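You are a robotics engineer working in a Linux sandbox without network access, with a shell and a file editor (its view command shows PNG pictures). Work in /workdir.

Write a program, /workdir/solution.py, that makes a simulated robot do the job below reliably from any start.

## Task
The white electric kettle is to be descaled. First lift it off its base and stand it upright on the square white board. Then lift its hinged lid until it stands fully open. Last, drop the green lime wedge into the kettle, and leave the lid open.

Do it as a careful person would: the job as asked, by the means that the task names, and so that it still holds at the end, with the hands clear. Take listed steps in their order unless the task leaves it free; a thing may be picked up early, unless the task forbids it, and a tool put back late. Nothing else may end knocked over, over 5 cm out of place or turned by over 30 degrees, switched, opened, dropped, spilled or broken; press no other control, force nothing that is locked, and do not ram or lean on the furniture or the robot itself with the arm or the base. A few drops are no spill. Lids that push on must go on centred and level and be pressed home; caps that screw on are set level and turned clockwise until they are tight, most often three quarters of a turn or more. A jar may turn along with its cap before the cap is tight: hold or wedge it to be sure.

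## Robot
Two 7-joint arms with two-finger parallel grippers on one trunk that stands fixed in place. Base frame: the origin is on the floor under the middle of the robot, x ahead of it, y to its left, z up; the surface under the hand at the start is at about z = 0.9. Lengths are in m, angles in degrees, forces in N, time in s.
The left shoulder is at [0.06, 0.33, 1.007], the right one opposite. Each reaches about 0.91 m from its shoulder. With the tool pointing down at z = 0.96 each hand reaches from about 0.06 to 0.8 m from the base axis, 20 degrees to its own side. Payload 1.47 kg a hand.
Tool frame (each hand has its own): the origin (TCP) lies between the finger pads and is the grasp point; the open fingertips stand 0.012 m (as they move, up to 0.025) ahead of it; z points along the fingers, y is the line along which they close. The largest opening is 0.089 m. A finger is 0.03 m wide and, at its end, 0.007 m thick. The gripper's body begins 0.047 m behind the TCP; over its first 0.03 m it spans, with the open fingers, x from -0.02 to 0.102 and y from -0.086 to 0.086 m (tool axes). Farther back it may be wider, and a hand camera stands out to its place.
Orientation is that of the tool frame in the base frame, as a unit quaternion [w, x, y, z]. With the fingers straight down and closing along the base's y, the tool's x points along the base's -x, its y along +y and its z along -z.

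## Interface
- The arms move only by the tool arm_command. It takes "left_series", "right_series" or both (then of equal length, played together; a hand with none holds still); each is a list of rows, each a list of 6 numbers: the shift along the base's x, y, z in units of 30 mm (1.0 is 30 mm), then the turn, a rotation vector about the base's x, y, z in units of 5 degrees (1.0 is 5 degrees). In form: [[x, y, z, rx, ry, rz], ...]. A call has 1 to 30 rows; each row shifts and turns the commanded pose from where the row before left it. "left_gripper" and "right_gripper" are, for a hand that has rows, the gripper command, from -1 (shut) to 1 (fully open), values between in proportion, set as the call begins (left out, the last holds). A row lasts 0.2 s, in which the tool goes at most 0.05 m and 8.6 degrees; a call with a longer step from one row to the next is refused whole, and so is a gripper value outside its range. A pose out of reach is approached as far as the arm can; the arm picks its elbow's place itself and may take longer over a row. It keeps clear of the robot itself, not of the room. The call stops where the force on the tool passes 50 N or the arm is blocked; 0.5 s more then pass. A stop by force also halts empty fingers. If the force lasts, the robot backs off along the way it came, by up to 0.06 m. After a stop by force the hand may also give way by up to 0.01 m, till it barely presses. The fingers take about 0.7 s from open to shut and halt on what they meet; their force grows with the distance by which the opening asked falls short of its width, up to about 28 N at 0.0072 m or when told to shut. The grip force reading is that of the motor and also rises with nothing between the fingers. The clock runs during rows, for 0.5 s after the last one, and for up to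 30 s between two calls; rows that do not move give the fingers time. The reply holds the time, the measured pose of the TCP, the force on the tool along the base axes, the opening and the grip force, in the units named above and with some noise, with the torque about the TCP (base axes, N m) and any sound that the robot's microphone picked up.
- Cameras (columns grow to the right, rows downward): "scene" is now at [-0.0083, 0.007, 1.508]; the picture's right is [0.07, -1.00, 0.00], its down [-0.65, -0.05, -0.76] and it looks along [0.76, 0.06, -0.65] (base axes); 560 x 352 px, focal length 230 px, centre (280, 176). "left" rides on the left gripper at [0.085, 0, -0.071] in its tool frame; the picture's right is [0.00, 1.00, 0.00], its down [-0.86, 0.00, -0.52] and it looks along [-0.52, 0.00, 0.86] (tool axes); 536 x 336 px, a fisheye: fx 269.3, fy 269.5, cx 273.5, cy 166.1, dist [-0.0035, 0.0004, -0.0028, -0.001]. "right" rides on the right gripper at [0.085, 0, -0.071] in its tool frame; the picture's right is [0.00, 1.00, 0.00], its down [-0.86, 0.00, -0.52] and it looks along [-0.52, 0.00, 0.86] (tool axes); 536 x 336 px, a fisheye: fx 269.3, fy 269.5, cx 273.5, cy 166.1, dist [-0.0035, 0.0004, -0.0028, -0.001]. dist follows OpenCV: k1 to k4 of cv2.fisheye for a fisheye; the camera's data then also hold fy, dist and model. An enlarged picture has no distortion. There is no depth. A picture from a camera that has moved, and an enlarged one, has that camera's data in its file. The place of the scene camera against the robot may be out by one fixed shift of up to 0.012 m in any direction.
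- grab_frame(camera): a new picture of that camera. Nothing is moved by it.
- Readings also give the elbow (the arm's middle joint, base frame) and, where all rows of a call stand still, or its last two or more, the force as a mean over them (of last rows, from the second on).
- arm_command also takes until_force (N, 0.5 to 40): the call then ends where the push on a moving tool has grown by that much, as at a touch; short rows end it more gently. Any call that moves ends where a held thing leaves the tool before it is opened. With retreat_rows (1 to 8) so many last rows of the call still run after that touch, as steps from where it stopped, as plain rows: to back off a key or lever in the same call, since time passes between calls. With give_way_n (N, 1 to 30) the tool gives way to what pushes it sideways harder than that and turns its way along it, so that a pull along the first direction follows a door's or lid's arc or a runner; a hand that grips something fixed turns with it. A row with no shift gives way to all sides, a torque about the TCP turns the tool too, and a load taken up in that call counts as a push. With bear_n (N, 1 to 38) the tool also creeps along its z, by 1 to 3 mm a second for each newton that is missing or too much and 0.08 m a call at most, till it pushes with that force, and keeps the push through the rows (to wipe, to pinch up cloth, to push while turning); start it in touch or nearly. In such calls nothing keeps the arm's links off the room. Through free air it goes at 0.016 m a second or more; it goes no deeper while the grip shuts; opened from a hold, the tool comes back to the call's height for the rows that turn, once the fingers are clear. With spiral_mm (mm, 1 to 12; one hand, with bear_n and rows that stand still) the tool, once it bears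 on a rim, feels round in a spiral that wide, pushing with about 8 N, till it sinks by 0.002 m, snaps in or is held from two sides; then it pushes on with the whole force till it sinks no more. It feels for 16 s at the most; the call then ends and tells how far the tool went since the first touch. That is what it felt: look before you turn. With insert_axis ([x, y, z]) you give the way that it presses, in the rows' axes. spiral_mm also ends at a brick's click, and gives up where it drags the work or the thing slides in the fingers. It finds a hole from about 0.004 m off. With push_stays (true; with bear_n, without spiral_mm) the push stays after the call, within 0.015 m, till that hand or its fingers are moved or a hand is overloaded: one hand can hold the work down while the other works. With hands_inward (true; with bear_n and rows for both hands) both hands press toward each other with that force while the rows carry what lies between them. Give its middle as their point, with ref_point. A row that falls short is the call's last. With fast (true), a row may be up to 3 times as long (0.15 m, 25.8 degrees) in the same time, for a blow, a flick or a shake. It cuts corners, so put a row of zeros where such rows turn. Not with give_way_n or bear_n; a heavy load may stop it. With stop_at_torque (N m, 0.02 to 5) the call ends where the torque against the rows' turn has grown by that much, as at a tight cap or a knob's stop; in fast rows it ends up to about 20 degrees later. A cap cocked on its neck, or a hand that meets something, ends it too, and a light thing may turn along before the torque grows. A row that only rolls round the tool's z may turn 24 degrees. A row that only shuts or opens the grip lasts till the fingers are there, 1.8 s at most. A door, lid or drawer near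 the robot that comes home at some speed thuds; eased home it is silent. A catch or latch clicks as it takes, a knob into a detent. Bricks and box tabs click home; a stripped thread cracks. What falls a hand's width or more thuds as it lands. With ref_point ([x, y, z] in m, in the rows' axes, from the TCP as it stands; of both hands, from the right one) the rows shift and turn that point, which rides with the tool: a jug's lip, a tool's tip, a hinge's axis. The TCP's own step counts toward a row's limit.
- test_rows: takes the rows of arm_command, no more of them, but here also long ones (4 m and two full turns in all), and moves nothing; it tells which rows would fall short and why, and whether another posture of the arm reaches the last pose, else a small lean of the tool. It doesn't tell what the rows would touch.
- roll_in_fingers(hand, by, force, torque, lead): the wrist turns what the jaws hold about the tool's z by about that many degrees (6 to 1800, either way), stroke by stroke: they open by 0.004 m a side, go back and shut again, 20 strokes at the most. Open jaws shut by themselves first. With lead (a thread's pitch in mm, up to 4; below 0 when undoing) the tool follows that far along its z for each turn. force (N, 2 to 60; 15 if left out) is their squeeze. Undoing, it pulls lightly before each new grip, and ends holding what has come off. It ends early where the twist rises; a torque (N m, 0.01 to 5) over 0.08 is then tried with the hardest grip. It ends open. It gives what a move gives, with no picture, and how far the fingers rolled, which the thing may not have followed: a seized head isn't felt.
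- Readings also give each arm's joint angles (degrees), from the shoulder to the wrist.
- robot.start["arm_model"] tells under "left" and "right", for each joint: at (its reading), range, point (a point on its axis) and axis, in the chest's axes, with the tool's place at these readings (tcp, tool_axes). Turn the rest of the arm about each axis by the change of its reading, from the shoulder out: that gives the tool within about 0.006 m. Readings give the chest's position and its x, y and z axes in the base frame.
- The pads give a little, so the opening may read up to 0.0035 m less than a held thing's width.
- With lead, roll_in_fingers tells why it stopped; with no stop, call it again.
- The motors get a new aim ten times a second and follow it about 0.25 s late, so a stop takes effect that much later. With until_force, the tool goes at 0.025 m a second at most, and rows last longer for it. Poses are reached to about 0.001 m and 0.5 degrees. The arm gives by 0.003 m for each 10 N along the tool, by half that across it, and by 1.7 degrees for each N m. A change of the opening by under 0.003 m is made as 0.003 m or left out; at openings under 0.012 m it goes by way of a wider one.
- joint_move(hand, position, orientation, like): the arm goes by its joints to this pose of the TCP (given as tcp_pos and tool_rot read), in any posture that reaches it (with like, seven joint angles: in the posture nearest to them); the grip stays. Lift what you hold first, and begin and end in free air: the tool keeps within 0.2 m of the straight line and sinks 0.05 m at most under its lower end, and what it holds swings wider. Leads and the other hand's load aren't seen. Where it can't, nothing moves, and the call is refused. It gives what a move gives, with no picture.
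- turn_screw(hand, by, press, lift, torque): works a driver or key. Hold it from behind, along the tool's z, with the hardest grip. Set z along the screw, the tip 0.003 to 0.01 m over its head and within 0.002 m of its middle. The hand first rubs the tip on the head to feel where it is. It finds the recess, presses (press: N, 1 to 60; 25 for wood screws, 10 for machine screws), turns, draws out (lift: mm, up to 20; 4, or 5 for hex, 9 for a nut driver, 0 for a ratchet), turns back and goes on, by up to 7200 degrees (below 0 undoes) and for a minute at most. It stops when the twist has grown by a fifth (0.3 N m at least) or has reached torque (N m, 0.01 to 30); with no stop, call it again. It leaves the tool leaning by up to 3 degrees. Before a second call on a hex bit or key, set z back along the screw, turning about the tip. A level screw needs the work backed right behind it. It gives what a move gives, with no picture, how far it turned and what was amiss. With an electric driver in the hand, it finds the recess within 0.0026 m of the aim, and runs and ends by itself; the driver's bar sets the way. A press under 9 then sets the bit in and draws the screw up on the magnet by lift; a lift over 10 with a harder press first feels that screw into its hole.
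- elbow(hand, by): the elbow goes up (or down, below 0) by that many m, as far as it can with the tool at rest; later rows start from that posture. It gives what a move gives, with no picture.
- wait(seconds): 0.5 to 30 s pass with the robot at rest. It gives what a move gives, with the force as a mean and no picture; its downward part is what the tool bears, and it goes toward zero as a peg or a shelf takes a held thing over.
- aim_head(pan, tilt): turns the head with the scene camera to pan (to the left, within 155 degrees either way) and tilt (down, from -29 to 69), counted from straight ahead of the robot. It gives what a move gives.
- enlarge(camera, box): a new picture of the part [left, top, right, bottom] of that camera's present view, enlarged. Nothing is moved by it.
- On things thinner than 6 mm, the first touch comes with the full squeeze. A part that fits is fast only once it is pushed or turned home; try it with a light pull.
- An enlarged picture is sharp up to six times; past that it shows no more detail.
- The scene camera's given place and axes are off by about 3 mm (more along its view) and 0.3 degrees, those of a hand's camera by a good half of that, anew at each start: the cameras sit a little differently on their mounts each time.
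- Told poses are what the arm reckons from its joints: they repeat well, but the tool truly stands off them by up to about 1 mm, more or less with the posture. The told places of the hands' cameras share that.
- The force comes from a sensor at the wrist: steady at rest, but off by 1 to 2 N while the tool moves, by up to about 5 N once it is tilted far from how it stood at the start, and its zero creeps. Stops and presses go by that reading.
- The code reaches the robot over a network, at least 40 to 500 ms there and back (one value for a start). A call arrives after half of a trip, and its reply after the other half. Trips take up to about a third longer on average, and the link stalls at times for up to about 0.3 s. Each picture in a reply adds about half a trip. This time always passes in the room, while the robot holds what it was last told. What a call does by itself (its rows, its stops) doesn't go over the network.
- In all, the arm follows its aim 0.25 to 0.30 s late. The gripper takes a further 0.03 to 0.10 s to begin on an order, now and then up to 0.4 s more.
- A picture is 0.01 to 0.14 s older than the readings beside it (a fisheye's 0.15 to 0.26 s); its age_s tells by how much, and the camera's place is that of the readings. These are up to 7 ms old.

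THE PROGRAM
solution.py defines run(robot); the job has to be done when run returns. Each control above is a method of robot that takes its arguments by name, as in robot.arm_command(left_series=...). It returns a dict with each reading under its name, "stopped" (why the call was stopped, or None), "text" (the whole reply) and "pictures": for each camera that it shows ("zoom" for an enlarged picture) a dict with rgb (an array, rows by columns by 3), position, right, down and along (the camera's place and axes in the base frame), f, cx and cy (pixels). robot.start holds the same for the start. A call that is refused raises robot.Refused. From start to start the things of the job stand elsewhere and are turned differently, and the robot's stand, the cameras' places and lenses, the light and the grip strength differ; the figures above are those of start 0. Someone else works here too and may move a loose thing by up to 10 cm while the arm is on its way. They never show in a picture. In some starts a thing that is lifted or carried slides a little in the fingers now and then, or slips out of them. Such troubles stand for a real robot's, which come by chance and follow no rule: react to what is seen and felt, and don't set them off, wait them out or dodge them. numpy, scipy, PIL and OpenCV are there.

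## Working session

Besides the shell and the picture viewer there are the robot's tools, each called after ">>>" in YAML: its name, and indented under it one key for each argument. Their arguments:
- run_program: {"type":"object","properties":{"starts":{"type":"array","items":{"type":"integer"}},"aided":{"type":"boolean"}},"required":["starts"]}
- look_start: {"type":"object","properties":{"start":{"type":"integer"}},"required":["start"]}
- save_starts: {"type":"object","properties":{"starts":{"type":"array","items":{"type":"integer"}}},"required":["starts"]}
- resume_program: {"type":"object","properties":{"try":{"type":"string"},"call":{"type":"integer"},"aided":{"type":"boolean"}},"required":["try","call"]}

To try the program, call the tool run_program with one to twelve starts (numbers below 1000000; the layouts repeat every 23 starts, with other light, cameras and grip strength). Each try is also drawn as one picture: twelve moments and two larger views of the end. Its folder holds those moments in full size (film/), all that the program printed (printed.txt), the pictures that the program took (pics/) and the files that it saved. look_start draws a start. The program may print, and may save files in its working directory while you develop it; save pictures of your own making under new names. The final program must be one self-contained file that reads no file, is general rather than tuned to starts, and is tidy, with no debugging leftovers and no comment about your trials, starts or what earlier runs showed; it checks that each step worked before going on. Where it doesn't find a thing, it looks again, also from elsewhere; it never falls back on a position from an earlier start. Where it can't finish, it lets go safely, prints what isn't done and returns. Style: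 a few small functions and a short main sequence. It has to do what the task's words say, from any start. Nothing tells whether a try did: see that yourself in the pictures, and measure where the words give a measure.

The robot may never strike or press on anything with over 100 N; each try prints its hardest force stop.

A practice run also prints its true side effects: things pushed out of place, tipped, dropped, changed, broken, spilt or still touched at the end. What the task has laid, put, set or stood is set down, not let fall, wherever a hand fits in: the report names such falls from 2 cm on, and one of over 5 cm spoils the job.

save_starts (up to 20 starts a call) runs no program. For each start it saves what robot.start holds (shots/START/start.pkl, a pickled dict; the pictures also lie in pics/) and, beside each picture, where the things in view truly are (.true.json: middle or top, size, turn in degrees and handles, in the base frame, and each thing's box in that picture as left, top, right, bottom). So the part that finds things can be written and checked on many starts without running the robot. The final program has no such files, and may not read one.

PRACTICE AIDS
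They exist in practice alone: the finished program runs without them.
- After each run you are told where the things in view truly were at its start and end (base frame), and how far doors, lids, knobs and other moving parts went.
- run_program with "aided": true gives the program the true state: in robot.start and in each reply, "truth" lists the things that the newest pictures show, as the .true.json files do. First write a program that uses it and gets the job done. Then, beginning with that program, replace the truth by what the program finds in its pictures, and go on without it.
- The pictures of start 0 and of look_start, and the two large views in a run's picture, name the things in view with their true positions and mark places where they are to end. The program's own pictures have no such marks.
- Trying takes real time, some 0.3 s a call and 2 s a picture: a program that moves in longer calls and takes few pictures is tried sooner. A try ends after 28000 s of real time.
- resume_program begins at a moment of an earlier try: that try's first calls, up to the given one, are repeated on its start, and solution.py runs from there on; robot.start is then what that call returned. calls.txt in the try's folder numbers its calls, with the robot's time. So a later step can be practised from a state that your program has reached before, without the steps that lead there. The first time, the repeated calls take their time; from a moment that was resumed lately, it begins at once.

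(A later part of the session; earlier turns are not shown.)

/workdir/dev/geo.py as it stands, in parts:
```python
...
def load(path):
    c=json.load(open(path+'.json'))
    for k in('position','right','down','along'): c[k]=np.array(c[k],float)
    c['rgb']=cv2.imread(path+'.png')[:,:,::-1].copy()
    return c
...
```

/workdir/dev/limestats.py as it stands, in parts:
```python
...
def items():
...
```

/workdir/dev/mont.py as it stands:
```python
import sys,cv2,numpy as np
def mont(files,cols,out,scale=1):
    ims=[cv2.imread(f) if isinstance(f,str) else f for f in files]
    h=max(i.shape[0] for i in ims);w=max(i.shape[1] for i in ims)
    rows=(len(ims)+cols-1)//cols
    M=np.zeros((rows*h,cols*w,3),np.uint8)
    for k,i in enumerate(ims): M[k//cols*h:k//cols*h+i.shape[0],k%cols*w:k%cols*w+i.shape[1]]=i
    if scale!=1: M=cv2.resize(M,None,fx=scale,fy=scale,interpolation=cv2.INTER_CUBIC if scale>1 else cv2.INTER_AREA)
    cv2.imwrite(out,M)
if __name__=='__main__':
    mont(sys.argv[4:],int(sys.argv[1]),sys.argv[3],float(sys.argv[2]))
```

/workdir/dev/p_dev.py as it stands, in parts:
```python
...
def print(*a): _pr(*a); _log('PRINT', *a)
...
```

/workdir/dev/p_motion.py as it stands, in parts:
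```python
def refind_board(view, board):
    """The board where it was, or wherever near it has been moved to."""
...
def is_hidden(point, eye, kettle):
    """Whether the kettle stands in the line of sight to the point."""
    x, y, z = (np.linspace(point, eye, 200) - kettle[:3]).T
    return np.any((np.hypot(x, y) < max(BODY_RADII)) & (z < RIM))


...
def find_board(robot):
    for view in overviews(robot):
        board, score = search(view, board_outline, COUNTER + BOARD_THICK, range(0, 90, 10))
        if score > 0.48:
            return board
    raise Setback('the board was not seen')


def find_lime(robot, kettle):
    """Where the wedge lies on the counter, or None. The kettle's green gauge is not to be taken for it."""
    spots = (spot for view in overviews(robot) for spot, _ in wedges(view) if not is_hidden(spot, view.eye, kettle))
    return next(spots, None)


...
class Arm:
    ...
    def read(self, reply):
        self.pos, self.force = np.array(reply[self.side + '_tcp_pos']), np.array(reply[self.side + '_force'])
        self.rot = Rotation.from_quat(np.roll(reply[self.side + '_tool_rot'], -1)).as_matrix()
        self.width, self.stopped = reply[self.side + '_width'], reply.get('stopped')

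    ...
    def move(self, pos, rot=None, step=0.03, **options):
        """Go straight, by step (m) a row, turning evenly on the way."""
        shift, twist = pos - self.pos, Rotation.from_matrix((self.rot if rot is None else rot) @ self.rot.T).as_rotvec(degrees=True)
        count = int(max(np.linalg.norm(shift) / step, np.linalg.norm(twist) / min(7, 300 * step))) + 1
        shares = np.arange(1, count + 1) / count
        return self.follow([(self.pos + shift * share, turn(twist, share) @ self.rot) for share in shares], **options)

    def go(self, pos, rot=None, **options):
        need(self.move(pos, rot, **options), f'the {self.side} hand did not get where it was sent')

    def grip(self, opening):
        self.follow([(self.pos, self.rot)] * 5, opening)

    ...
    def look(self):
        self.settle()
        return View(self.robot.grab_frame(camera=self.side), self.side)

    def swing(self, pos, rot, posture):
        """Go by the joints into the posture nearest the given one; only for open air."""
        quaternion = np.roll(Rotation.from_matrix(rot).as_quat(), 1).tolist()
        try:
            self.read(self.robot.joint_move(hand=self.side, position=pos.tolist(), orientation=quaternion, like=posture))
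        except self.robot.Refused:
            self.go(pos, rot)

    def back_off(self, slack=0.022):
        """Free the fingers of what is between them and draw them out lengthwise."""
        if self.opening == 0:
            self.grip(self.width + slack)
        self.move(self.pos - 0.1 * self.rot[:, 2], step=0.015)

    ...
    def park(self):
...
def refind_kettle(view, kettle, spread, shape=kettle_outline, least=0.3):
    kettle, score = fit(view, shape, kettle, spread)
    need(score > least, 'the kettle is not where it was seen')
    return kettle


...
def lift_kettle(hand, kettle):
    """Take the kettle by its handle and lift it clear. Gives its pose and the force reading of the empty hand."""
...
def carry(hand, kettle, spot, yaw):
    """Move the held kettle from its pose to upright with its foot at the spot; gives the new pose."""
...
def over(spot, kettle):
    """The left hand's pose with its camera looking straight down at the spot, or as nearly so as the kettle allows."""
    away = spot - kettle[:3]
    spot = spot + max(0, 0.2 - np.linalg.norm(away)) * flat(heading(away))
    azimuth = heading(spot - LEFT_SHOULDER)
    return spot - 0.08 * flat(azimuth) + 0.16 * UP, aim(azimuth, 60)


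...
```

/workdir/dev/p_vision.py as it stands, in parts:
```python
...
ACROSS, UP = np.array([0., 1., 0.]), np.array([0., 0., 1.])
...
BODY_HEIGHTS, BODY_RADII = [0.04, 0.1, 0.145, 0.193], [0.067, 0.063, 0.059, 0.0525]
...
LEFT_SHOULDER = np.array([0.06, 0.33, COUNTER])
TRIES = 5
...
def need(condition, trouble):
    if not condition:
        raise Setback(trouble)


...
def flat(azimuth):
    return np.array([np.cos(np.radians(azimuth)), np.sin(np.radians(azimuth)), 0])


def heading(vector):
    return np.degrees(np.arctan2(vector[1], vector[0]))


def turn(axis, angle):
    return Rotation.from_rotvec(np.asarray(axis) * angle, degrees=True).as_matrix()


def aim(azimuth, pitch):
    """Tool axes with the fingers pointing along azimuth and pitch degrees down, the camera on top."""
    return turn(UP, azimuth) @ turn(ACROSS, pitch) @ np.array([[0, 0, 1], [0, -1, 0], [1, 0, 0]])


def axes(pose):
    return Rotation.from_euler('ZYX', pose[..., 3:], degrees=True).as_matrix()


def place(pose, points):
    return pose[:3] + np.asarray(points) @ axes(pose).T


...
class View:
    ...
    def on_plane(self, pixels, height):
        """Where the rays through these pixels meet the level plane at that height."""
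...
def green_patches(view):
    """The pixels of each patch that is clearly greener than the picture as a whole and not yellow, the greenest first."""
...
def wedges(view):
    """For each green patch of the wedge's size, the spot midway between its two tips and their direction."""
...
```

```bash
cd /workdir && cat dev/p_motion.py
```

```text
def refind_board(view, board):
    """The board where it was, or wherever near it has been moved to."""
    around = np.array([-0.1, 0, 0.1])
    fits = (fit(view, board_outline, board, [0.01, 0.01, 0, 3, 0, 0]),
            search(view, board_outline, board[2], range(0, 90, 10), board[0] + around, board[1] + around))
    board, score = max(fits, key=lambda item: item[1])
    need(score > 0.35, 'the board is not where it was seen')
    return board


def is_on_board(view, kettle):
    """Whether the kettle is upright with its whole foot on the board."""
    fits = [fit(view, board_outline, [*kettle[:2], COUNTER + BOARD_THICK, yaw, 0, 0], [0.012, 0.012, 0, 8, 0, 0])
            for yaw in range(0, 90, 15)]
    board, score = max(fits, key=lambda item: item[1])
    offset = (kettle[:3] - board[:3]) @ axes(board)
    return score > 0.38 and np.abs(offset[:2]).max() < BOARD_HALF - max(BODY_RADII) and np.hypot(*kettle[4:]) < 5


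def is_hidden(point, eye, kettle):
    """Whether the kettle stands in the line of sight to the point."""
    x, y, z = (np.linspace(point, eye, 200) - kettle[:3]).T
    return np.any((np.hypot(x, y) < max(BODY_RADII)) & (z < RIM))


def overviews(robot):
    """The counter as the head sees it, turned various ways, and then as the hands see it."""
    for camera, pan in (('scene', 0), ('scene', -25), ('scene', 25), ('left', 0), ('right', 0)):
        robot.aim_head(pan=pan, tilt=38)
        robot.wait(seconds=0.5)
        yield View(robot.grab_frame(camera=camera), camera)


def enlarged(robot, view, point, half):
    """A close picture of what lies within about half (m) of a point."""
    middle = view.project(point)
    size = half * view.focal / ((point - view.eye) @ view.axes[2]) * np.array([-1.5, -1, 1.5, 1])
    box = np.clip([middle.real, middle.imag] * 2 + size, 0, view.rgb.shape[1::-1] * 2)
    return View(robot.enlarge(camera=view.camera, box=[int(edge) for edge in box]), 'zoom')


def find_kettle(robot):
    """The kettle's pose, its lid's angle and whether it stands on the board."""
    for view in overviews(robot):
        kettle, score = search(view, kettle_outline, COUNTER + 0.014, range(0, 360, 30))
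        if score < 0.25:
            continue
        close = enlarged(robot, view, kettle[:3] + 0.1 * UP, 0.21)
        fits = [fit(close, kettle_outline, np.r_[kettle[:3], yaw, 0, 0], [0.012, 0.012, 0.005, 12, 2, 2])
                for yaw in range(0, 360, 24)]
        kettle, score = max(fits, key=lambda item: item[1] * len(close.outline(kettle_outline, item[0])) ** 0.5)
        if score > 0.35:
            placed, lid = is_on_board(close, kettle), lid_angle(close, kettle)
            return np.r_[kettle[:2], COUNTER + BOARD_THICK, kettle[3], 0, 0] if placed else kettle, lid, placed
    raise Setback('no upright kettle was seen')


def find_board(robot):
    for view in overviews(robot):
        board, score = search(view, board_outline, COUNTER + BOARD_THICK, range(0, 90, 10))
        if score > 0.48:
            return board
    raise Setback('the board was not seen')


def find_lime(robot, kettle):
    """Where the wedge lies on the counter, or None. The kettle's green gauge is not to be taken for it."""
    spots = (spot for view in overviews(robot) for spot, _ in wedges(view) if not is_hidden(spot, view.eye, kettle))
    return next(spots, None)


# ---------------------------------------------------------------- moving

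class Arm:
    """One arm with its latest readings, and the pose and posture in which it waits clear of the work."""

    def __init__(self, robot, side, *rest):
        self.robot, self.side, self.rest, self.opening = robot, side, rest, 0.089
        self.read(robot.start)

    def read(self, reply):
        self.pos, self.force = np.array(reply[self.side + '_tcp_pos']), np.array(reply[self.side + '_force'])
        self.rot = Rotation.from_quat(np.roll(reply[self.side + '_tool_rot'], -1)).as_matrix()
        self.width, self.stopped = reply[self.side + '_width'], reply.get('stopped')

    def is_at(self, pos, rot):
        return np.linalg.norm(pos - self.pos) < 0.006 and Rotation.from_matrix(rot @ self.rot.T).magnitude() < np.radians(4)

    def follow(self, path, opening=None, **options):
        """Take the tool through the (position, axes) pairs; tell whether it got to the last."""
        rows = [[*(b[0] - a[0]) / 0.03, *Rotation.from_matrix(b[1] @ a[1].T).as_rotvec(degrees=True) / 5]
                for a, b in zip([(self.pos, self.rot)] + path, path)]
        if opening is not None:
            self.opening, options[self.side + '_gripper'] = opening, min(1, 2 * opening / 0.089 - 1)
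        for first in range(0, len(rows), 30):
            options[self.side + '_series'] = np.array(rows[first:first + 30]).tolist()
            self.read(self.robot.arm_command(**options))
            if self.stopped:
                return False
        return self.is_at(*path[-1])

    def move(self, pos, rot=None, step=0.03, **options):
        """Go straight, by step (m) a row, turning evenly on the way."""
        shift, twist = pos - self.pos, Rotation.from_matrix((self.rot if rot is None else rot) @ self.rot.T).as_rotvec(degrees=True)
        count = int(max(np.linalg.norm(shift) / step, np.linalg.norm(twist) / min(7, 300 * step))) + 1
        shares = np.arange(1, count + 1) / count
        return self.follow([(self.pos + shift * share, turn(twist, share) @ self.rot) for share in shares], **options)

    def go(self, pos, rot=None, **options):
        need(self.move(pos, rot, **options), f'the {self.side} hand did not get where it was sent')

    def grip(self, opening):
        self.follow([(self.pos, self.rot)] * 5, opening)

    def settle(self):
        self.read(self.robot.wait(seconds=0.5))

    def look(self):
        self.settle()
        return View(self.robot.grab_frame(camera=self.side), self.side)

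    def swing(self, pos, rot, posture):
        """Go by the joints into the posture nearest the given one; only for open air."""
        quaternion = np.roll(Rotation.from_matrix(rot).as_quat(), 1).tolist()
        try:
            self.read(self.robot.joint_move(hand=self.side, position=pos.tolist(), orientation=quaternion, like=posture))
        except self.robot.Refused:
            self.go(pos, rot)

    def back_off(self, slack=0.022):
        """Free the fingers of what is between them and draw them out lengthwise."""
        if self.opening == 0:
            self.grip(self.width + slack)
        self.move(self.pos - 0.1 * self.rot[:, 2], step=0.015)

    def let_go(self):
        """Set down whatever is held, and back off."""
        self.settle()
        if self.opening == 0 and self.width > 0.008:
            self.move(np.r_[self.pos[:2], COUNTER], step=0.005, until_force=6)
        if not self.is_at(*self.rest[:2]):
            self.back_off()

    def park(self):
        if self.pos[2] < 1.05:
            self.move(np.r_[self.pos[:2], 1.05])
        if not self.is_at(*self.rest[:2]):
            self.move(self.rest[0], step=0.04)
            self.swing(*self.rest)
            self.grip(0.089)


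# ---------------------------------------------------------------- the kettle onto the board

def refind_kettle(view, kettle, spread, shape=kettle_outline, least=0.3):
    kettle, score = fit(view, shape, kettle, spread)
    need(score > least, 'the kettle is not where it was seen')
    return kettle


def handle_grip(kettle):
    """From the side, one finger through the handle, the pads along its slanting bar."""
    return place(kettle, [0.1056, 0, 0.143]), axes(kettle) @ turn(ACROSS, -4) @ aim(93, 35)


def lift_kettle(hand, kettle):
    """Take the kettle by its handle and lift it clear. Gives its pose and the force reading of the empty hand."""
    pos, rot = handle_grip(kettle)
    hand.go(pos - 0.22 * rot[:, 2] - 0.04 * ACROSS, turn(UP, 17) @ rot)
    for distance, spread in ((0.12, 0.012), (0.06, 0.005)):
        kettle = refind_kettle(hand.look(), kettle, [spread, spread, 0.004, 400 * spread, 1.5, 1.5])
        pos, rot = handle_grip(kettle)
        hand.go(pos - distance * rot[:, 2], rot, opening=0.048)
    refind_kettle(hand.look(), kettle, [0.003, 0.003, 0.002, 2, 1, 1])
    empty = hand.force[2]
    hand.move(pos, rot, step=0.01, until_force=4)
    need(np.linalg.norm(pos - hand.pos) < 0.011, 'the fingers met something short of the handle')
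    hand.grip(0)
    need(0.018 < hand.width < 0.03, 'the handle was missed')
    bar = hand.width
    hand.go(hand.pos + 0.04 * UP, turn(UP, kettle[3]) @ turn(ACROSS, -4.5) @ aim(93, 35), step=0.006)
    need(hand.force[2] < empty - 6, 'the kettle did not come up')
    sag = np.clip((hand.width - bar) * 1400, 0, 12)
    hand.go(hand.pos, turn(flat(kettle[3] + 90), sag) @ hand.rot, step=0.006)
    return np.r_[kettle[:3] + 0.04 * UP, kettle[3], 0, 0], empty


def carry(hand, kettle, spot, yaw):
    """Move the held kettle from its pose to upright with its foot at the spot; gives the new pose."""
    goal = np.r_[spot, yaw, 0, 0]
    change = axes(goal) @ axes(kettle).T
    hand.go(spot + change @ (hand.pos - kettle[:3]), change @ hand.rot, step=0.015)
    need(hand.width > 0.015, 'the kettle slipped out')
    return goal


def move_kettle(robot, left, right, kettle):
    """Draw the kettle forward from between its neighbours, bring it low over the board and set it down."""
    board = find_board(robot)
    kettle, empty = lift_kettle(right, kettle)
    kettle = carry(right, kettle, [min(kettle[0], board[0] + 0.04), kettle[1] + 0.015, kettle[2]], kettle[3])
    for _ in range(TRIES):
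        view = left.look()
        kettle = refind_kettle(view, kettle, [0.012, 0.012, 0.008, 5, 4, 4])
        board = refind_board(view, board)
        if np.linalg.norm(kettle[:2] - board[:2]) < 0.012 and np.hypot(*kettle[4:]) < 4:
            break
        kettle = carry(right, kettle, np.r_[kettle[:2], board[2] + 0.022], kettle[3])
        kettle = carry(right, kettle, board[:3] + 0.018 * UP, -85)
    right.move(right.pos - 0.05 * UP, step=0.003, until_force=8)
    for _ in range(8):
        right.settle()
        if right.force[2] > empty - 3:
            break
        right.move(right.pos - 0.002 * UP)
    need(right.force[2] > empty - 3, 'the board did not take the weight')
    right.back_off()


# ---------------------------------------------------------------- the lid

def tab_grip(kettle, angle, above=0):
    """Square to the lid as it stands at that angle, the fingers astride its tab."""
    pos = with_lid(np.array([-0.0285, 0, LID_TOP + 0.0315 + above]), angle)
    return place(kettle, pos), axes(kettle) @ turn(ACROSS, angle) @ aim(90, 90)


def open_lid(hand, kettle, angle):
    """Pinch the tab and lead it round the hinge, yielding to any side force, until the lid meets its stop."""
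    pos, rot = tab_grip(kettle, angle, 0.055)
    hand.go(np.r_[hand.pos[:2], max(hand.pos[2], pos[2])])
    hand.go(pos, rot, opening=0.032)
    kettle = refind_kettle(hand.look(), kettle, [0.01, 0.01, 0.003, 4, 0.5, 0.5], lambda eye: kettle_outline(eye, angle))
    hand.go(*tab_grip(kettle, angle, 0.015))
    hand.move(*tab_grip(kettle, angle, 0 if angle > 3 else -0.012), step=0.003, until_force=3)
    hand.move(hand.pos - 0.0015 * hand.rot[:, 2])
    hand.grip(0)
    need(0.008 < hand.width < 0.016, 'the tab was missed')
    hand.settle()
    start, rot, rest = hand.pos, hand.rot, hand.force
    spoke, axis = tab_grip(kettle, angle)[0] - place(kettle, HINGE), axes(kettle)[:, 1]
    pivot = start - spoke
    stages = [0] + [stage - angle for stage in (15, 30, 45, 60, 75, LID_OPEN - 2, LID_OPEN + 2) if stage > angle]
    for first, last in zip(stages, stages[1:]):
        hand.follow([(pivot + turn(axis, part) @ spoke, turn(axis, part) @ rot) for part in np.linspace(first, last, 6)[1:]])
        if hand.stopped or hand.width < 0.008:
            break
        pivot = pivot + 0.00012 * (hand.force - rest)
    hand.back_off(0.008)


# ---------------------------------------------------------------- the lime

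def over(spot, kettle):
    """The left hand's pose with its camera looking straight down at the spot, or as nearly so as the kettle allows."""
    away = spot - kettle[:3]
    spot = spot + max(0, 0.2 - np.linalg.norm(away)) * flat(heading(away))
    azimuth = heading(spot - LEFT_SHOULDER)
    return spot - 0.08 * flat(azimuth) + 0.16 * UP, aim(azimuth, 60)


def wedge_near(view, spot, reach, kettle):
    found = [wedge for wedge in wedges(view)
             if np.linalg.norm(wedge[0] - spot) < reach and not is_hidden(wedge[0], view.eye, kettle)]
    need(found, 'the lime wedge is not where it was seen')
    return found[0]


def wedge_grip(spot, along, kettle):
    """From above across the wedge's width, leaning only where the arm's reach or the kettle calls for it."""
    out, away = spot - LEFT_SHOULDER, spot - kettle[:3]
    lean = flat(heading(out) - 90) * np.clip((np.linalg.norm(out) - 0.65) / 0.0045, 0, 35)
    lean += flat(heading(away) + 90) * np.clip((0.19 - np.linalg.norm(away)) / 0.003, 0, 25)
    return turn(lean, 1) @ aim(heading(out) + (along - heading(out) + 15) % 180 - 15, 90)


def pick_lime(hand, spot, kettle):
    need((spot - kettle[:3]) @ flat(kettle[3]) < -0.04, 'the lime wedge lies behind the kettle')
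    hand.swing(np.array([0.46, 0.33, 1.14]), aim(0, 60), [0, -38, 0, 136, 0, 52, 0])
    hand.go(*over(spot, kettle))
    spot, along = wedge_near(hand.look(), spot, 0.15, kettle)
    rot = wedge_grip(spot, along, kettle)
    hand.go(*over(spot, kettle))
    hand.go(spot + 0.011 * UP - 0.055 * rot[:, 2], rot, opening=0.046)
    seen, lies = wedge_near(hand.look(), spot, 0.02, kettle)
    need(abs(flat(lies) @ flat(along)) > 0.96, 'the lime wedge has turned')
    spot = spot + flat(along + 90) * (flat(along + 90) @ (seen - spot))
    hand.go(spot + 0.011 * UP - 0.04 * rot[:, 2], rot)
    hand.move(spot + 0.011 * UP + 0.002 * rot[:, 2], step=0.003, until_force=2.5)
    hand.move(hand.pos + 0.002 * UP)
    hand.grip(0)
    hand.go(hand.pos - 0.04 * rot[:, 2], step=0.015)
    hand.go(*over(spot, kettle), step=0.025)
    need(hand.width > 0.01, 'the lime wedge was missed')


def mouth_pose(kettle, back):
    """Slanting in from the spout's side, so that the camera clears the lid and looks down into the kettle."""
    rot = turn(UP, kettle[3]) @ aim(0, 42)
    return place(kettle, [-0.016, 0, 0.222]) - back * rot[:, 2], rot


def drop_lime(robot, hand, kettle):
    """Let the wedge fall from just over the mouth. It is hidden once inside, so see that it is nowhere else."""
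    spot = find_lime(robot, kettle)
    need(spot is not None, 'the lime wedge was not seen')
    pick_lime(hand, spot, kettle)
    pos, rot = mouth_pose(kettle, 0.08)
    source, beside = (hand.pos, hand.rot), (pos - 0.1 * flat(kettle[3]), rot)
    try:
        hand.go(*beside, step=0.025)
        hand.go(pos, rot, step=0.025)
        kettle = refind_kettle(hand.look(), kettle, [0.01, 0.01, 0.002, 4, 0.3, 0.3], mouth_outline, 0.2)
        hand.go(*mouth_pose(kettle, 0), step=0.01, until_force=5)
        need(hand.width > 0.01, 'the lime wedge slipped out')
    except Setback:
        hand.move(*beside)
        hand.move(*source)
        raise
    hand.grip(0.055)
    view = hand.look()
    stuck = any(np.linalg.norm(view.on_plane(pixels, hand.pos[2]).mean(0) - hand.pos) < 0.05 for pixels in green_patches(view))
    hand.back_off()
    hand.park()
    return not stuck and find_lime(robot, kettle) is None


# ---------------------------------------------------------------- the job

def run(robot):
    """Look at how things stand, do the first step that is still open, and look again until none is."""
    left = Arm(robot, 'left', np.array([0.30, 0.32, 1.28]), aim(-65, 18), [-34, -44, -16, 128, 62, 112, -92])
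    right = Arm(robot, 'right', np.array([0.35, -0.48, 1.24]), aim(-10, 45), [-25, -40, 0, 130, 0, 50, 0])
    done = {'kettle on the board': False, 'lid fully open': False, 'lime wedge in the kettle': False}
    placed, opened, dropped = done
    for round_left in range(2 * TRIES, -1, -1):
        try:
            left.park()
            right.park()
            kettle, lid, done[placed] = find_kettle(robot)
            done[opened] = lid > LID_OPEN - 6
            if all(done.values()) or not round_left:
                break
            if not done[placed]:
                move_kettle(robot, left, right, kettle)
            elif not done[opened]:
                open_lid(right, kettle, lid)
            else:
                done[dropped] = drop_lime(robot, left, kettle)
        except (Setback, robot.Refused) as trouble:
            print('Setback:', trouble)
            left.let_go()
            right.let_go()
    missing = [step for step in done if not done[step]]
    print('Not done: ' + ', '.join(missing) if missing else 'Done.')
```

```bash
cd /workdir && cat dev/p_dev.py; echo ------; cat dev/x_fault.py; echo ------; cat dev/build.sh; echo -----; cat dev/x_grip.py; echo ----; cat dev/show.py; ls
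```

```text
# ================= DEV LOGGING (not in the final program)
import pickle, sys
np.set_printoptions(precision=4, suppress=True, linewidth=220, legacy='1.25')
_LOG, _MEM, _DATA, _ZF = [], {}, [], []
def _log(*a): _LOG.append(' '.join(str(x) for x in a))
def _note(L):
    T = L.get('truth', []); T = T if isinstance(T, list) else T['things']
    for t in T:
        if t['name'] in _MEM and t['name'] in ('lime wedge', 'pineapple board', 'electric kettle') and np.linalg.norm(np.array(t['centre']) - _MEM[t['name']]['centre']) > 0.002:
            _log('   TRUE', t['name'], _MEM[t['name']]['centre'], '->', t['centre'], t['yaw'], t['tilt'])
        if t['name'] == 'kettle lid' and abs(t['now'] - _MEM.get('kettle lid', t)['now']) > 1: _log('   TRUE lid', t['now'])
        _MEM[t['name']] = t
def _true():
    if 'kettle lid' not in _MEM or 'electric kettle' not in _MEM: return np.zeros(6)
    k, l = _MEM['electric kettle'], _MEM['kettle lid']
    c, pv, ax = np.array(k['centre']), np.array(l['pivot']), np.array(l['axis'])
    A = [[0.0235, 0, 0.101], [0, 0.1, 0]]; B = [pv - c, 0.1 * ax]
    if l['now'] < 1: A.append([-0.0535, 0, 0.111]); B.append(np.array(l['handles'][0]) - c)
    R = Rotation.align_vectors(B, A)[0]
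    return np.r_[c - R.apply([0.0255, 0, 0.099]), R.as_euler('ZYX', degrees=True)]
def _err(p):
    e = (p - _true()) * [1e3, 1e3, 1e3, 1, 1, 1]; e[3] = (e[3] + 180) % 360 - 180
    return e.round(1) if _MEM else ''
_vi = View.__init__
def _v(self, reply, camera):
    _vi(self, reply, camera); _note(reply); f = sys._getframe(2)
    _DATA.append((f.f_code.co_name, camera, reply['pictures'][camera], dict(_MEM))); _log('  pic', len(_DATA) - 1, camera, f.f_code.co_name)
View.__init__ = _v
_rd = Arm.read
def _r(s, L):
    _rd(s, L); h = s.side; f = sys._getframe(1); names = []
    while f and f.f_code.co_name != '_job' and len(names) < 5: names.append(f.f_code.co_name); f = f.f_back
    names = [n for n in names if n not in ('follow', 'run', 'go', '<module>', '_run_code')][:3]
    if names[:2] != ['settle', 'look']:
        _log(h[0], L['time_s'], '<'.join(names), s.pos, 'F', s.force, 'w', s.width, L[h + '_finger_force'], 'q', np.round(L[h + '_joint angles']).astype(int), (s.stopped or '')[:110], [l[:120] for l in L['text'].split('\n') if 'reach' in l or 'heard' in l] or '')
Arm.read = _r
_ft = fit
def fit(views, shape, pose, spread):
    r = _ft(views, shape, pose, spread); n = sys._getframe(1).f_code.co_name
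    if n == 'refind_kettle': _log('   fit', r[0], round(r[1], 2), 'step', ((r[0] - pose) * [1e3, 1e3, 1e3, 1, 1, 1]).round(1), 'err', _err(r[0]))
    if sys._getframe(2).f_code.co_name == 'find_kettle' and n == '<listcomp>' or n == 'find_kettle': _ZF.append((round(r[1], 2), round(r[0][3] % 360)))
    return r
def _wrap(name):
    f = globals()[name]
    def g(*a, **k):
        r = f(*a, **k); _log('  ', name, r, _err(r[0]) if name == 'find_kettle' else '', sorted(_ZF)[::-1][:7] or ''); _ZF.clear(); return r
    globals()[name] = g
for _n in ('find_kettle', 'find_board', 'find_lime', 'refind_board', 'is_on_board', 'wedge_near', 'drop_lime'): _wrap(_n)
_pr = print
def print(*a): _pr(*a); _log('PRINT', *a)
_job = run
def run(robot):
    _note(robot.start)
    try: _job(robot)
    finally:
        open('log.txt', 'w').write('\n'.join(_LOG) + '\n'); pickle.dump(_DATA, open('data.pkl', 'wb'))
------

_PLAN = {(0.496, 0.486): ('K', 0, 0.17, 'drop', 0.1), (0.493, 0.392): ('K', 0, 0.45, 'drop', 0.0), (0.497, 0.494): ('K', 2, 0.5, 'put', (0.0, 0.125, 0)),
         (0.535, 0.481): ('K', 0, 0.01, 'put', (0.01, 0.13, 90)), (0.487, 0.333): ('K', 0, 0.33, 'put', (0.1, 0.11, 45)), (0.403, 0.369): ('K', 2, 0.25, 'drop', 0.04)}
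_N = {'carry': 0, 'lime': 0}
def _plan():
    if 'plan' not in _N: _N['plan'] = min(_PLAN.items(), key=lambda kv: np.linalg.norm(np.subtract(kv[0], _MEM['lime wedge']['centre'][:2])))[1]
    return _N['plan']
_carry = carry
def carry(hand, kettle, spot, yaw, *a):
    n = _N['carry']; _N['carry'] += 1
    if n == _plan()[1]:
        s = _plan()[2]
        kettle = _carry(hand, kettle, kettle[:3] + s * (np.array(spot) - kettle[:3]), kettle[3] + s * ((yaw - kettle[3] + 180) % 360 - 180), *a)
        _log('FAULT kettle slips'); hand.grip(0.036); hand.grip(0); View(hand.robot.grab_frame(camera='scene'), 'scene')
    return _carry(hand, kettle, spot, yaw, *a)
_pick = pick_lime
def pick_lime(hand, spot, kettle):
    _plan(); _pick(hand, spot, kettle); _N['lime'] += 1
    if _N['lime'] > 1: return
    kind, arg = _plan()[3:]
    if kind == 'drop':
        pos, rot = mouth_pose(kettle, 0.08); hand.go(pos - 0.1 * flat(kettle[3]), rot); hand.go(pos - arg * flat(kettle[3]), rot)
        _log('FAULT lime drops'); hand.grip(0.04); hand.grip(0); hand.go(pos - 0.1 * flat(kettle[3]), rot)
    else:
        spot = np.r_[kettle[:2] + arg[:2], COUNTER]; rot = wedge_grip(spot, arg[2], kettle)
        hand.go(*over(spot, kettle)); hand.go(spot + 0.011 * UP - 0.055 * rot[:, 2], rot); hand.move(spot + 0.02 * UP, step=0.004, until_force=3)
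        _log('FAULT lime put'); hand.grip(0.04); hand.go(hand.pos - 0.05 * rot[:, 2]); hand.go(*over(spot, kettle))
    raise Setback('injected')
------
#!/bin/sh
cd /workdir
if [ "$1" = final ]; then cat dev/p_vision.py dev/p_motion.py > solution.py; else cat dev/p_vision.py dev/p_motion.py dev/p_dev.py $2 > solution.py; fi
python3 -c "import solution" && wc -l solution.py
-----

def _job(robot):
    hand = Arm(robot, 'left', np.array([0.30, 0.32, 1.28]), aim(-65, 18), [-34, -44, -16, 128, 62, 112, -92])
    hand.park()
    kettle = np.array([0.8, -0.3, 0.9, -90, 0, 0])
    spot = find_lime(robot, kettle); home = np.array([0.56, 0.36, 0.9])
    hand.swing(np.array([0.46, 0.33, 1.14]), aim(0, 60), [0, -38, 0, 136, 0, 52, 0])
    for variant in ['across 42', 'ends 42', 'across 90', 'ends 90'] * 2:
        hand.go(*over(spot, kettle), opening=0.089)
        spot, along = wedge_near(hand.look(), spot, 0.35, kettle)
        hand.go(*over(spot, kettle))
        spot, along = wedge_near(hand.look(), spot, 0.25, kettle)
        rot = wedge_grip(spot, along + (90 if 'ends' in variant else 0), kettle)
        hand.go(spot + 0.011 * UP - 0.04 * rot[:, 2], rot, opening=0.074 if 'ends' in variant else 0.046)
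        hand.move(spot + 0.011 * UP + 0.002 * rot[:, 2], step=0.003, until_force=2.5)
        hand.move(hand.pos + (0.003 if 'ends' in variant else 0.002) * UP)
        hand.grip(0)
        w = [hand.width]; t0 = dict(_MEM['lime wedge']); low = hand.pos; R = aim(0, int(variant[-2:]))
        hand.move(low + 0.04 * UP)
        for d in ([0, 0, 0.07], [0, -0.1, 0.07], [0, 0.15, 0.07], [0, -0.1, 0.07], [0, 0.15, 0.07], [0, -0.1, 0.07], [0, 0, 0.07]):
            hand.move(home + d, R, step=0.025); w.append(hand.width)
            if hand.width < 0.005: break
        hand.look(); t1 = _MEM['lime wedge']; rel = (np.array(t1['centre']) - hand.pos) @ hand.rot - (np.array(t0['centre']) - low) @ rot
        _pr(variant, np.round([x * 1000 for x in w], 1), 'shift', (rel * 1000).round(), 'tilt', t0['tilt'], t1['tilt'])
        spot = np.array(t1['centre']) * [1, 1, 0] + COUNTER * UP
        if hand.width > 0.005:
            hand.move(home + 0.05 * UP, aim(0, 90)); hand.move(home + 0.02 * UP, step=0.004, until_force=3); hand.grip(hand.width + 0.02); spot = home
        hand.move(hand.pos + 0.05 * UP)
----
import pickle,sys,cv2; sys.path.insert(0,'dev')
from mont import mont
ims=[]
for a in sys.argv[3:]:
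    run,idx=a.split(':'); D=pickle.load(open(f'runs/{run}/data.pkl','rb'))
    for i in idx.split(','):
        t,cam,c,T=D[int(i)]; im=c['rgb'][:,:,::-1].copy(); cv2.putText(im,f'{run} {i} {t}',(4,14),0,0.5,(0,0,255),1); ims.append(im)
mont(ims,int(sys.argv[1]),'dev/m1.png',float(sys.argv[2]))
dev
pics
runs
shots
solution.py
start0
```

```bash
cd /workdir && ls shots | tr '\n' ' '; ls runs | tail -30 | tr '\n' ' '; echo; python3 - <<'E'
import json,glob,numpy as np
for s in range(23):
    fs=sorted(glob.glob(f'shots/{s}/pics/*scene.true.json'))
    if not fs: print(s,'none'); continue
    T=json.load(open(fs[0])); T=T if isinstance(T,list) else T['things']
    if s==0:
        for t in T: print({k:v for k,v in t.items() if k in('name','centre','size','yaw')})
    d={t['name']:t for t in T}
    print(s,[ (n,np.round(d[n]['centre'][:2],3).tolist(),round(d[n]['yaw'])) for n in ('lime wedge','pineapple board') if n in d])
E
```

```text
0 1 10 11 12 13 14 15 16 17 18 19 2 20 21 22 23 24 25 26 27 28 29 3 30 31 32 33 34 35 36 37 38 39 4 5 6 7 8 9 011_start16 011_start21 011_start22 011_start5 011_start8 012_start15 012_start17 012_start18 012_start24 012_start25 012_start27 012_start29 012_start31 012_start33 012_start35 012_start36 012_start38 013_start12 013_start24 013_start27 014_start0 014_start1 014_start2 014_start3 014_start4 014_start5 015_start12 015_start13 015_start24 015_start27 
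{'name': 'electric kettle', 'centre': [0.804, -0.318, 1.017], 'size': [0.197, 0.134, 0.198], 'yaw': -117.0}
{'name': 'pineapple board', 'centre': [0.43, -0.03, 0.906], 'size': [0.19, 0.19, 0.012], 'yaw': -90.0}
{'name': 'kettle lid', 'centre': [0.815, -0.299, 1.116]}
{'name': 'lime wedge', 'centre': [0.496, 0.486, 0.911], 'size': [0.052, 0.025, 0.022], 'yaw': -144.0}
{'name': 'urn spigot', 'centre': [0.585, 0.006, 1.08]}
{'name': 'urn lid', 'centre': [0.715, -0.095, 1.285], 'size': [0.196, 0.196, 0.044], 'yaw': -128.0}
0 [('lime wedge', [0.496, 0.486], -144), ('pineapple board', [0.43, -0.03], -90)]
1 [('lime wedge', [0.493, 0.392], 176), ('pineapple board', [0.43, -0.03], -90)]
2 [('lime wedge', [0.497, 0.494], 158), ('pineapple board', [0.43, -0.03], -90)]
3 [('lime wedge', [0.535, 0.481], -10), ('pineapple board', [0.48, -0.03], -90)]
4 [('lime wedge', [0.487, 0.333], -146), ('pineapple board', [0.43, -0.03], -90)]
5 [('lime wedge', [0.403, 0.369], -158), ('pineapple board', [0.43, -0.03], -90)]
6 [('lime wedge', [0.473, 0.197], 87), ('pineapple board', [0.406, -0.032], 1)]
7 [('lime wedge', [0.688, 0.155], 26), ('pineapple board', [0.43, -0.03], -90)]
8 [('lime wedge', [0.527, 0.187], -123), ('pineapple board', [0.48, -0.03], -90)]
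9 [('lime wedge', [0.369, 0.45], -62), ('pineapple board', [0.405, -0.114], 5)]
10 [('lime wedge', [0.686, 0.272], 142), ('pineapple board', [0.43, -0.08], -90)]
11 [('lime wedge', [0.49, 0.423], 123), ('pineapple board', [0.43, -0.03], -90)]
12 [('lime wedge', [0.387, 0.171], -93), ('pineapple board', [0.43, -0.03], -90)]
13 [('lime wedge', [0.527, 0.188], -83), ('pineapple board', [0.43, -0.03], -90)]
14 [('lime wedge', [0.515, 0.165], -41), ('pineapple board', [0.43, -0.03], -90)]
15 [('lime wedge', [0.539, 0.362], 28), ('pineapple board', [0.43, -0.03], -90)]
16 [('lime wedge', [0.675, 0.14], 4), ('pineapple board', [0.43, -0.08], -90)]
17 [('lime wedge', [0.716, 0.297], 138), ('pineapple board', [0.43, -0.03], -90)]
18 [('lime wedge', [0.463, 0.464], 65), ('pineapple board', [0.43, -0.03], -90)]
19 [('lime wedge', [0.382, 0.11], -162), ('pineapple board', [0.43, -0.13], -90)]
20 [('lime wedge', [0.731, 0.299], -65), ('pineapple board', [0.43, -0.03], -90)]
21 [('lime wedge', [0.544, 0.136], 12), ('pineapple board', [0.414, -0.103], 0)]
22 [('lime wedge', [0.537, 0.284], 116), ('pineapple board', [0.458, -0.006], 176)]
```

View /workdir/start0/pics/000_scene.png

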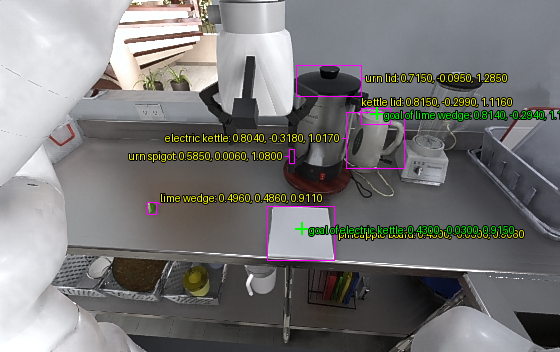

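```bash
cd /workdir && cp dev/p_motion.py dev/p_motion_v1.py && python3 - <<'E'
s=open('dev/p_motion.py').read()
def sub(a,b):
    global s
    assert s.count(a)==1,(s.count(a),a)
    s=s.replace(a,b)
a=s.index('def carry('); b=s.index('    right.move(right.pos - 0.05 * UP')
s=s[:a]+'''def carry(hand, kettle, spot, yaw, **options):
    """Move the held kettle from its pose toward upright with its foot at the spot; gives the pose it got to."""
    held_at, held_axes = (kettle[:3] - hand.pos) @ hand.rot, hand.rot.T @ axes(kettle)
    rot = turn(UP, yaw) @ held_axes.T
    hand.move(spot - rot @ held_at, rot, step=0.015, **options)
    need(hand.width > 0.015, 'the kettle slipped out')
    return np.r_[hand.pos + hand.rot @ held_at, Rotation.from_matrix(hand.rot @ held_axes).as_euler('ZYX', degrees=True)]


def move_kettle(robot, left, right, kettle):
    """Draw the kettle forward from between its neighbours, bring it low over the board and set it down."""
    board = find_board(robot)
    kettle, empty = lift_kettle(right, kettle)
    forward = np.array([min(kettle[0], board[0] + 0.04), kettle[1] + 0.015, kettle[2]])
    kettle = carry(right, kettle, forward, np.clip(kettle[3] % 360, 240, 275))
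    for _ in range(2 * TRIES):
        view = left.look()
        kettle = refind_kettle(view, kettle, [0.012, 0.012, 0.008, 5, 4, 4])
        board = refind_board(view, board)
        tilt = np.hypot(*kettle[4:])
        if np.linalg.norm(kettle[:2] - board[:2]) < 0.012 and tilt < 4:
            break
        if kettle[2] - max(BODY_RADII) * np.sin(np.radians(tilt)) > board[2] + 0.01:
            kettle = carry(right, kettle, board[:3] + 0.022 * UP, 275, until_force=4)
        else:
            kettle = carry(right, kettle, np.r_[kettle[:2], board[2] + 0.022], kettle[3])
'''+s[b:]
sub('''    hand.go(np.r_[hand.pos[:2], max(hand.pos[2], pos[2])])
    hand.go(pos, rot, opening=0.032)
''','''    hand.go(np.r_[hand.pos[:2], max(hand.pos[2], pos[2])])
    hand.move(pos, rot, opening=0.032)
''')
a=s.index('def over('); b=s.index('# ---------------------------------------------------------------- the job')
s=s[:a]+'''def over(spot, kettle, back=0.08, height=0.16):
    """The left hand's pose with its camera looking straight down at the spot, or as nearly so as the kettle allows."""
    away = spot - kettle[:3]
    spot = spot + max(0, 0.2 - np.linalg.norm(away)) * flat(heading(away))
    azimuth = heading(spot - LEFT_SHOULDER)
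    return spot - back * flat(azimuth) + height * UP, aim(azimuth, 60)


def wedge_near(view, spot, reach, kettle):
    found = [wedge for wedge in wedges(view)
             if np.linalg.norm(wedge[0] - spot) < reach and not is_hidden(wedge[0], view.eye, kettle)]
    need(found, 'the lime wedge is not where it was seen')
    return found[0]


def wedge_grip(spot, along, kettle):
    """From above by its two tips. Close to the kettle or far out, slanting, by whichever two sides suit that."""
    out, inward = spot - LEFT_SHOULDER, kettle[:3] - spot
    for cramped, azimuth, pitch in ((np.linalg.norm(inward) < 0.19, heading(inward), 45),
                                    (np.linalg.norm(out) > 0.675, heading(out), 55)):
        if cramped:
            return aim(azimuth + (along - azimuth + 45) % 90 - 45, pitch)
    return aim(heading(out) + (along + 90 - heading(out) + 15) % 180 - 15, 90)


def pick_lime(hand, spot, kettle):
    """Take the wedge and lift it a little. Gives the spot where it lay."""
    need((spot - kettle[:3]) @ flat(kettle[3]) < -0.04, 'the lime wedge lies behind the kettle')
    hand.swing(np.array([0.46, 0.33, 1.14]), aim(0, 60), [0, -38, 0, 136, 0, 52, 0])
    hand.go(*over(spot, kettle))
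    spot, along = wedge_near(hand.look(), spot, 0.15, kettle)
    rot = wedge_grip(spot, along, kettle)
    hand.go(*over(spot, kettle))
    hand.go(spot + 0.02 * UP - 0.048 * rot[:, 2], rot, opening=0.074)
    seen, lies = wedge_near(hand.look(), spot, 0.02, kettle)
    need(abs(flat(lies) @ flat(along)) > 0.96, 'the lime wedge has turned')
    spot = spot + rot[:, 1] * (rot[:, 1] @ (seen - spot))
    hand.go(spot + 0.045 * UP, rot)
    hand.move(spot + 0.008 * UP, step=0.003, until_force=2.5)
    hand.move(hand.pos + 0.004 * UP)
    hand.grip(0)
    hand.go(spot + 0.055 * UP, step=0.015)
    return spot


def mouth_pose(kettle, back):
    """Slanting in from the spout's side, so that the camera clears the lid and looks down into the kettle."""
    rot = turn(UP, kettle[3]) @ aim(0, 42)
    return place(kettle, [-0.016, 0, 0.227]) - back * rot[:, 2], rot


def bring_lime(hand, spot, kettle):
    """Carry the wedge low over the counter, up beside the spout and over the mouth; on a setback, go back the same way."""
    pos, rot = mouth_pose(kettle, 0.08)
    beside = [(place(kettle, [-0.15, 0, height]), rot) for height in (0.07, 0.22)]
    passed = []
    try:
        for pose in [over(spot, kettle, 0, 0.08), *beside, (pos, rot)]:
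            passed.append(pose)
            hand.go(*pose, step=0.025)
            need(hand.width > 0.01, 'the lime wedge is not in the fingers')
        kettle = refind_kettle(hand.look(), kettle, [0.01, 0.01, 0.002, 4, 0.3, 0.3], mouth_outline, 0.2)
        hand.go(*mouth_pose(kettle, 0), step=0.015)
        need(hand.width > 0.01, 'the lime wedge is not in the fingers')
    except Setback:
        if len(passed) > 3:
            hand.move(*passed[2])
        raise


def drop_lime(robot, hand, kettle):
    """Let the wedge fall from just over the mouth. It is hidden once inside, so see that it is nowhere else."""
    spot = find_lime(robot, kettle)
    need(spot is not None, 'the lime wedge was not seen')
    bring_lime(hand, pick_lime(hand, spot, kettle), kettle)
    hand.grip(hand.width + 0.02)
    view = hand.look()
    stuck = any(np.linalg.norm(view.on_plane(pixels, hand.pos[2]).mean(0) - hand.pos) < 0.05 for pixels in green_patches(view))
    hand.back_off()
    hand.park()
    return not stuck and find_lime(robot, kettle) is None


'''+s[b:]
open('dev/p_motion.py','w').write(s)
E
sh dev/build.sh dev
```

```text
672 solution.py
```

```bash
cd /workdir && python3 - <<'E'
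s=open('dev/p_motion.py').read()
a=s.index('def bring_lime('); b=s.index('def drop_lime(')
s=s[:a]+'''def bring_lime(hand, spot, kettle):
    """Carry the wedge low over the counter, up beside the spout and over the mouth."""
    pos, rot = mouth_pose(kettle, 0.08)
    low, high = ((place(kettle, [-0.15, 0, height]), rot) for height in (0.07, 0.22))
    for pose in (over(spot, kettle, 0, 0.08), low, high):
        hand.go(*pose, step=0.025)
        need(hand.width > 0.01, 'the lime wedge is not in the fingers')
    try:
        hand.go(pos, rot)
        kettle = refind_kettle(hand.look(), kettle, [0.01, 0.01, 0.002, 4, 0.3, 0.3], mouth_outline, 0.2)
        hand.go(*mouth_pose(kettle, 0), step=0.015)
        need(hand.width > 0.01, 'the lime wedge is not in the fingers')
    except Setback:
        hand.move(*high)
        raise


'''+s[b:]
open('dev/p_motion.py','w').write(s)
E
sh dev/build.sh dev
```

```text
670 solution.py
```

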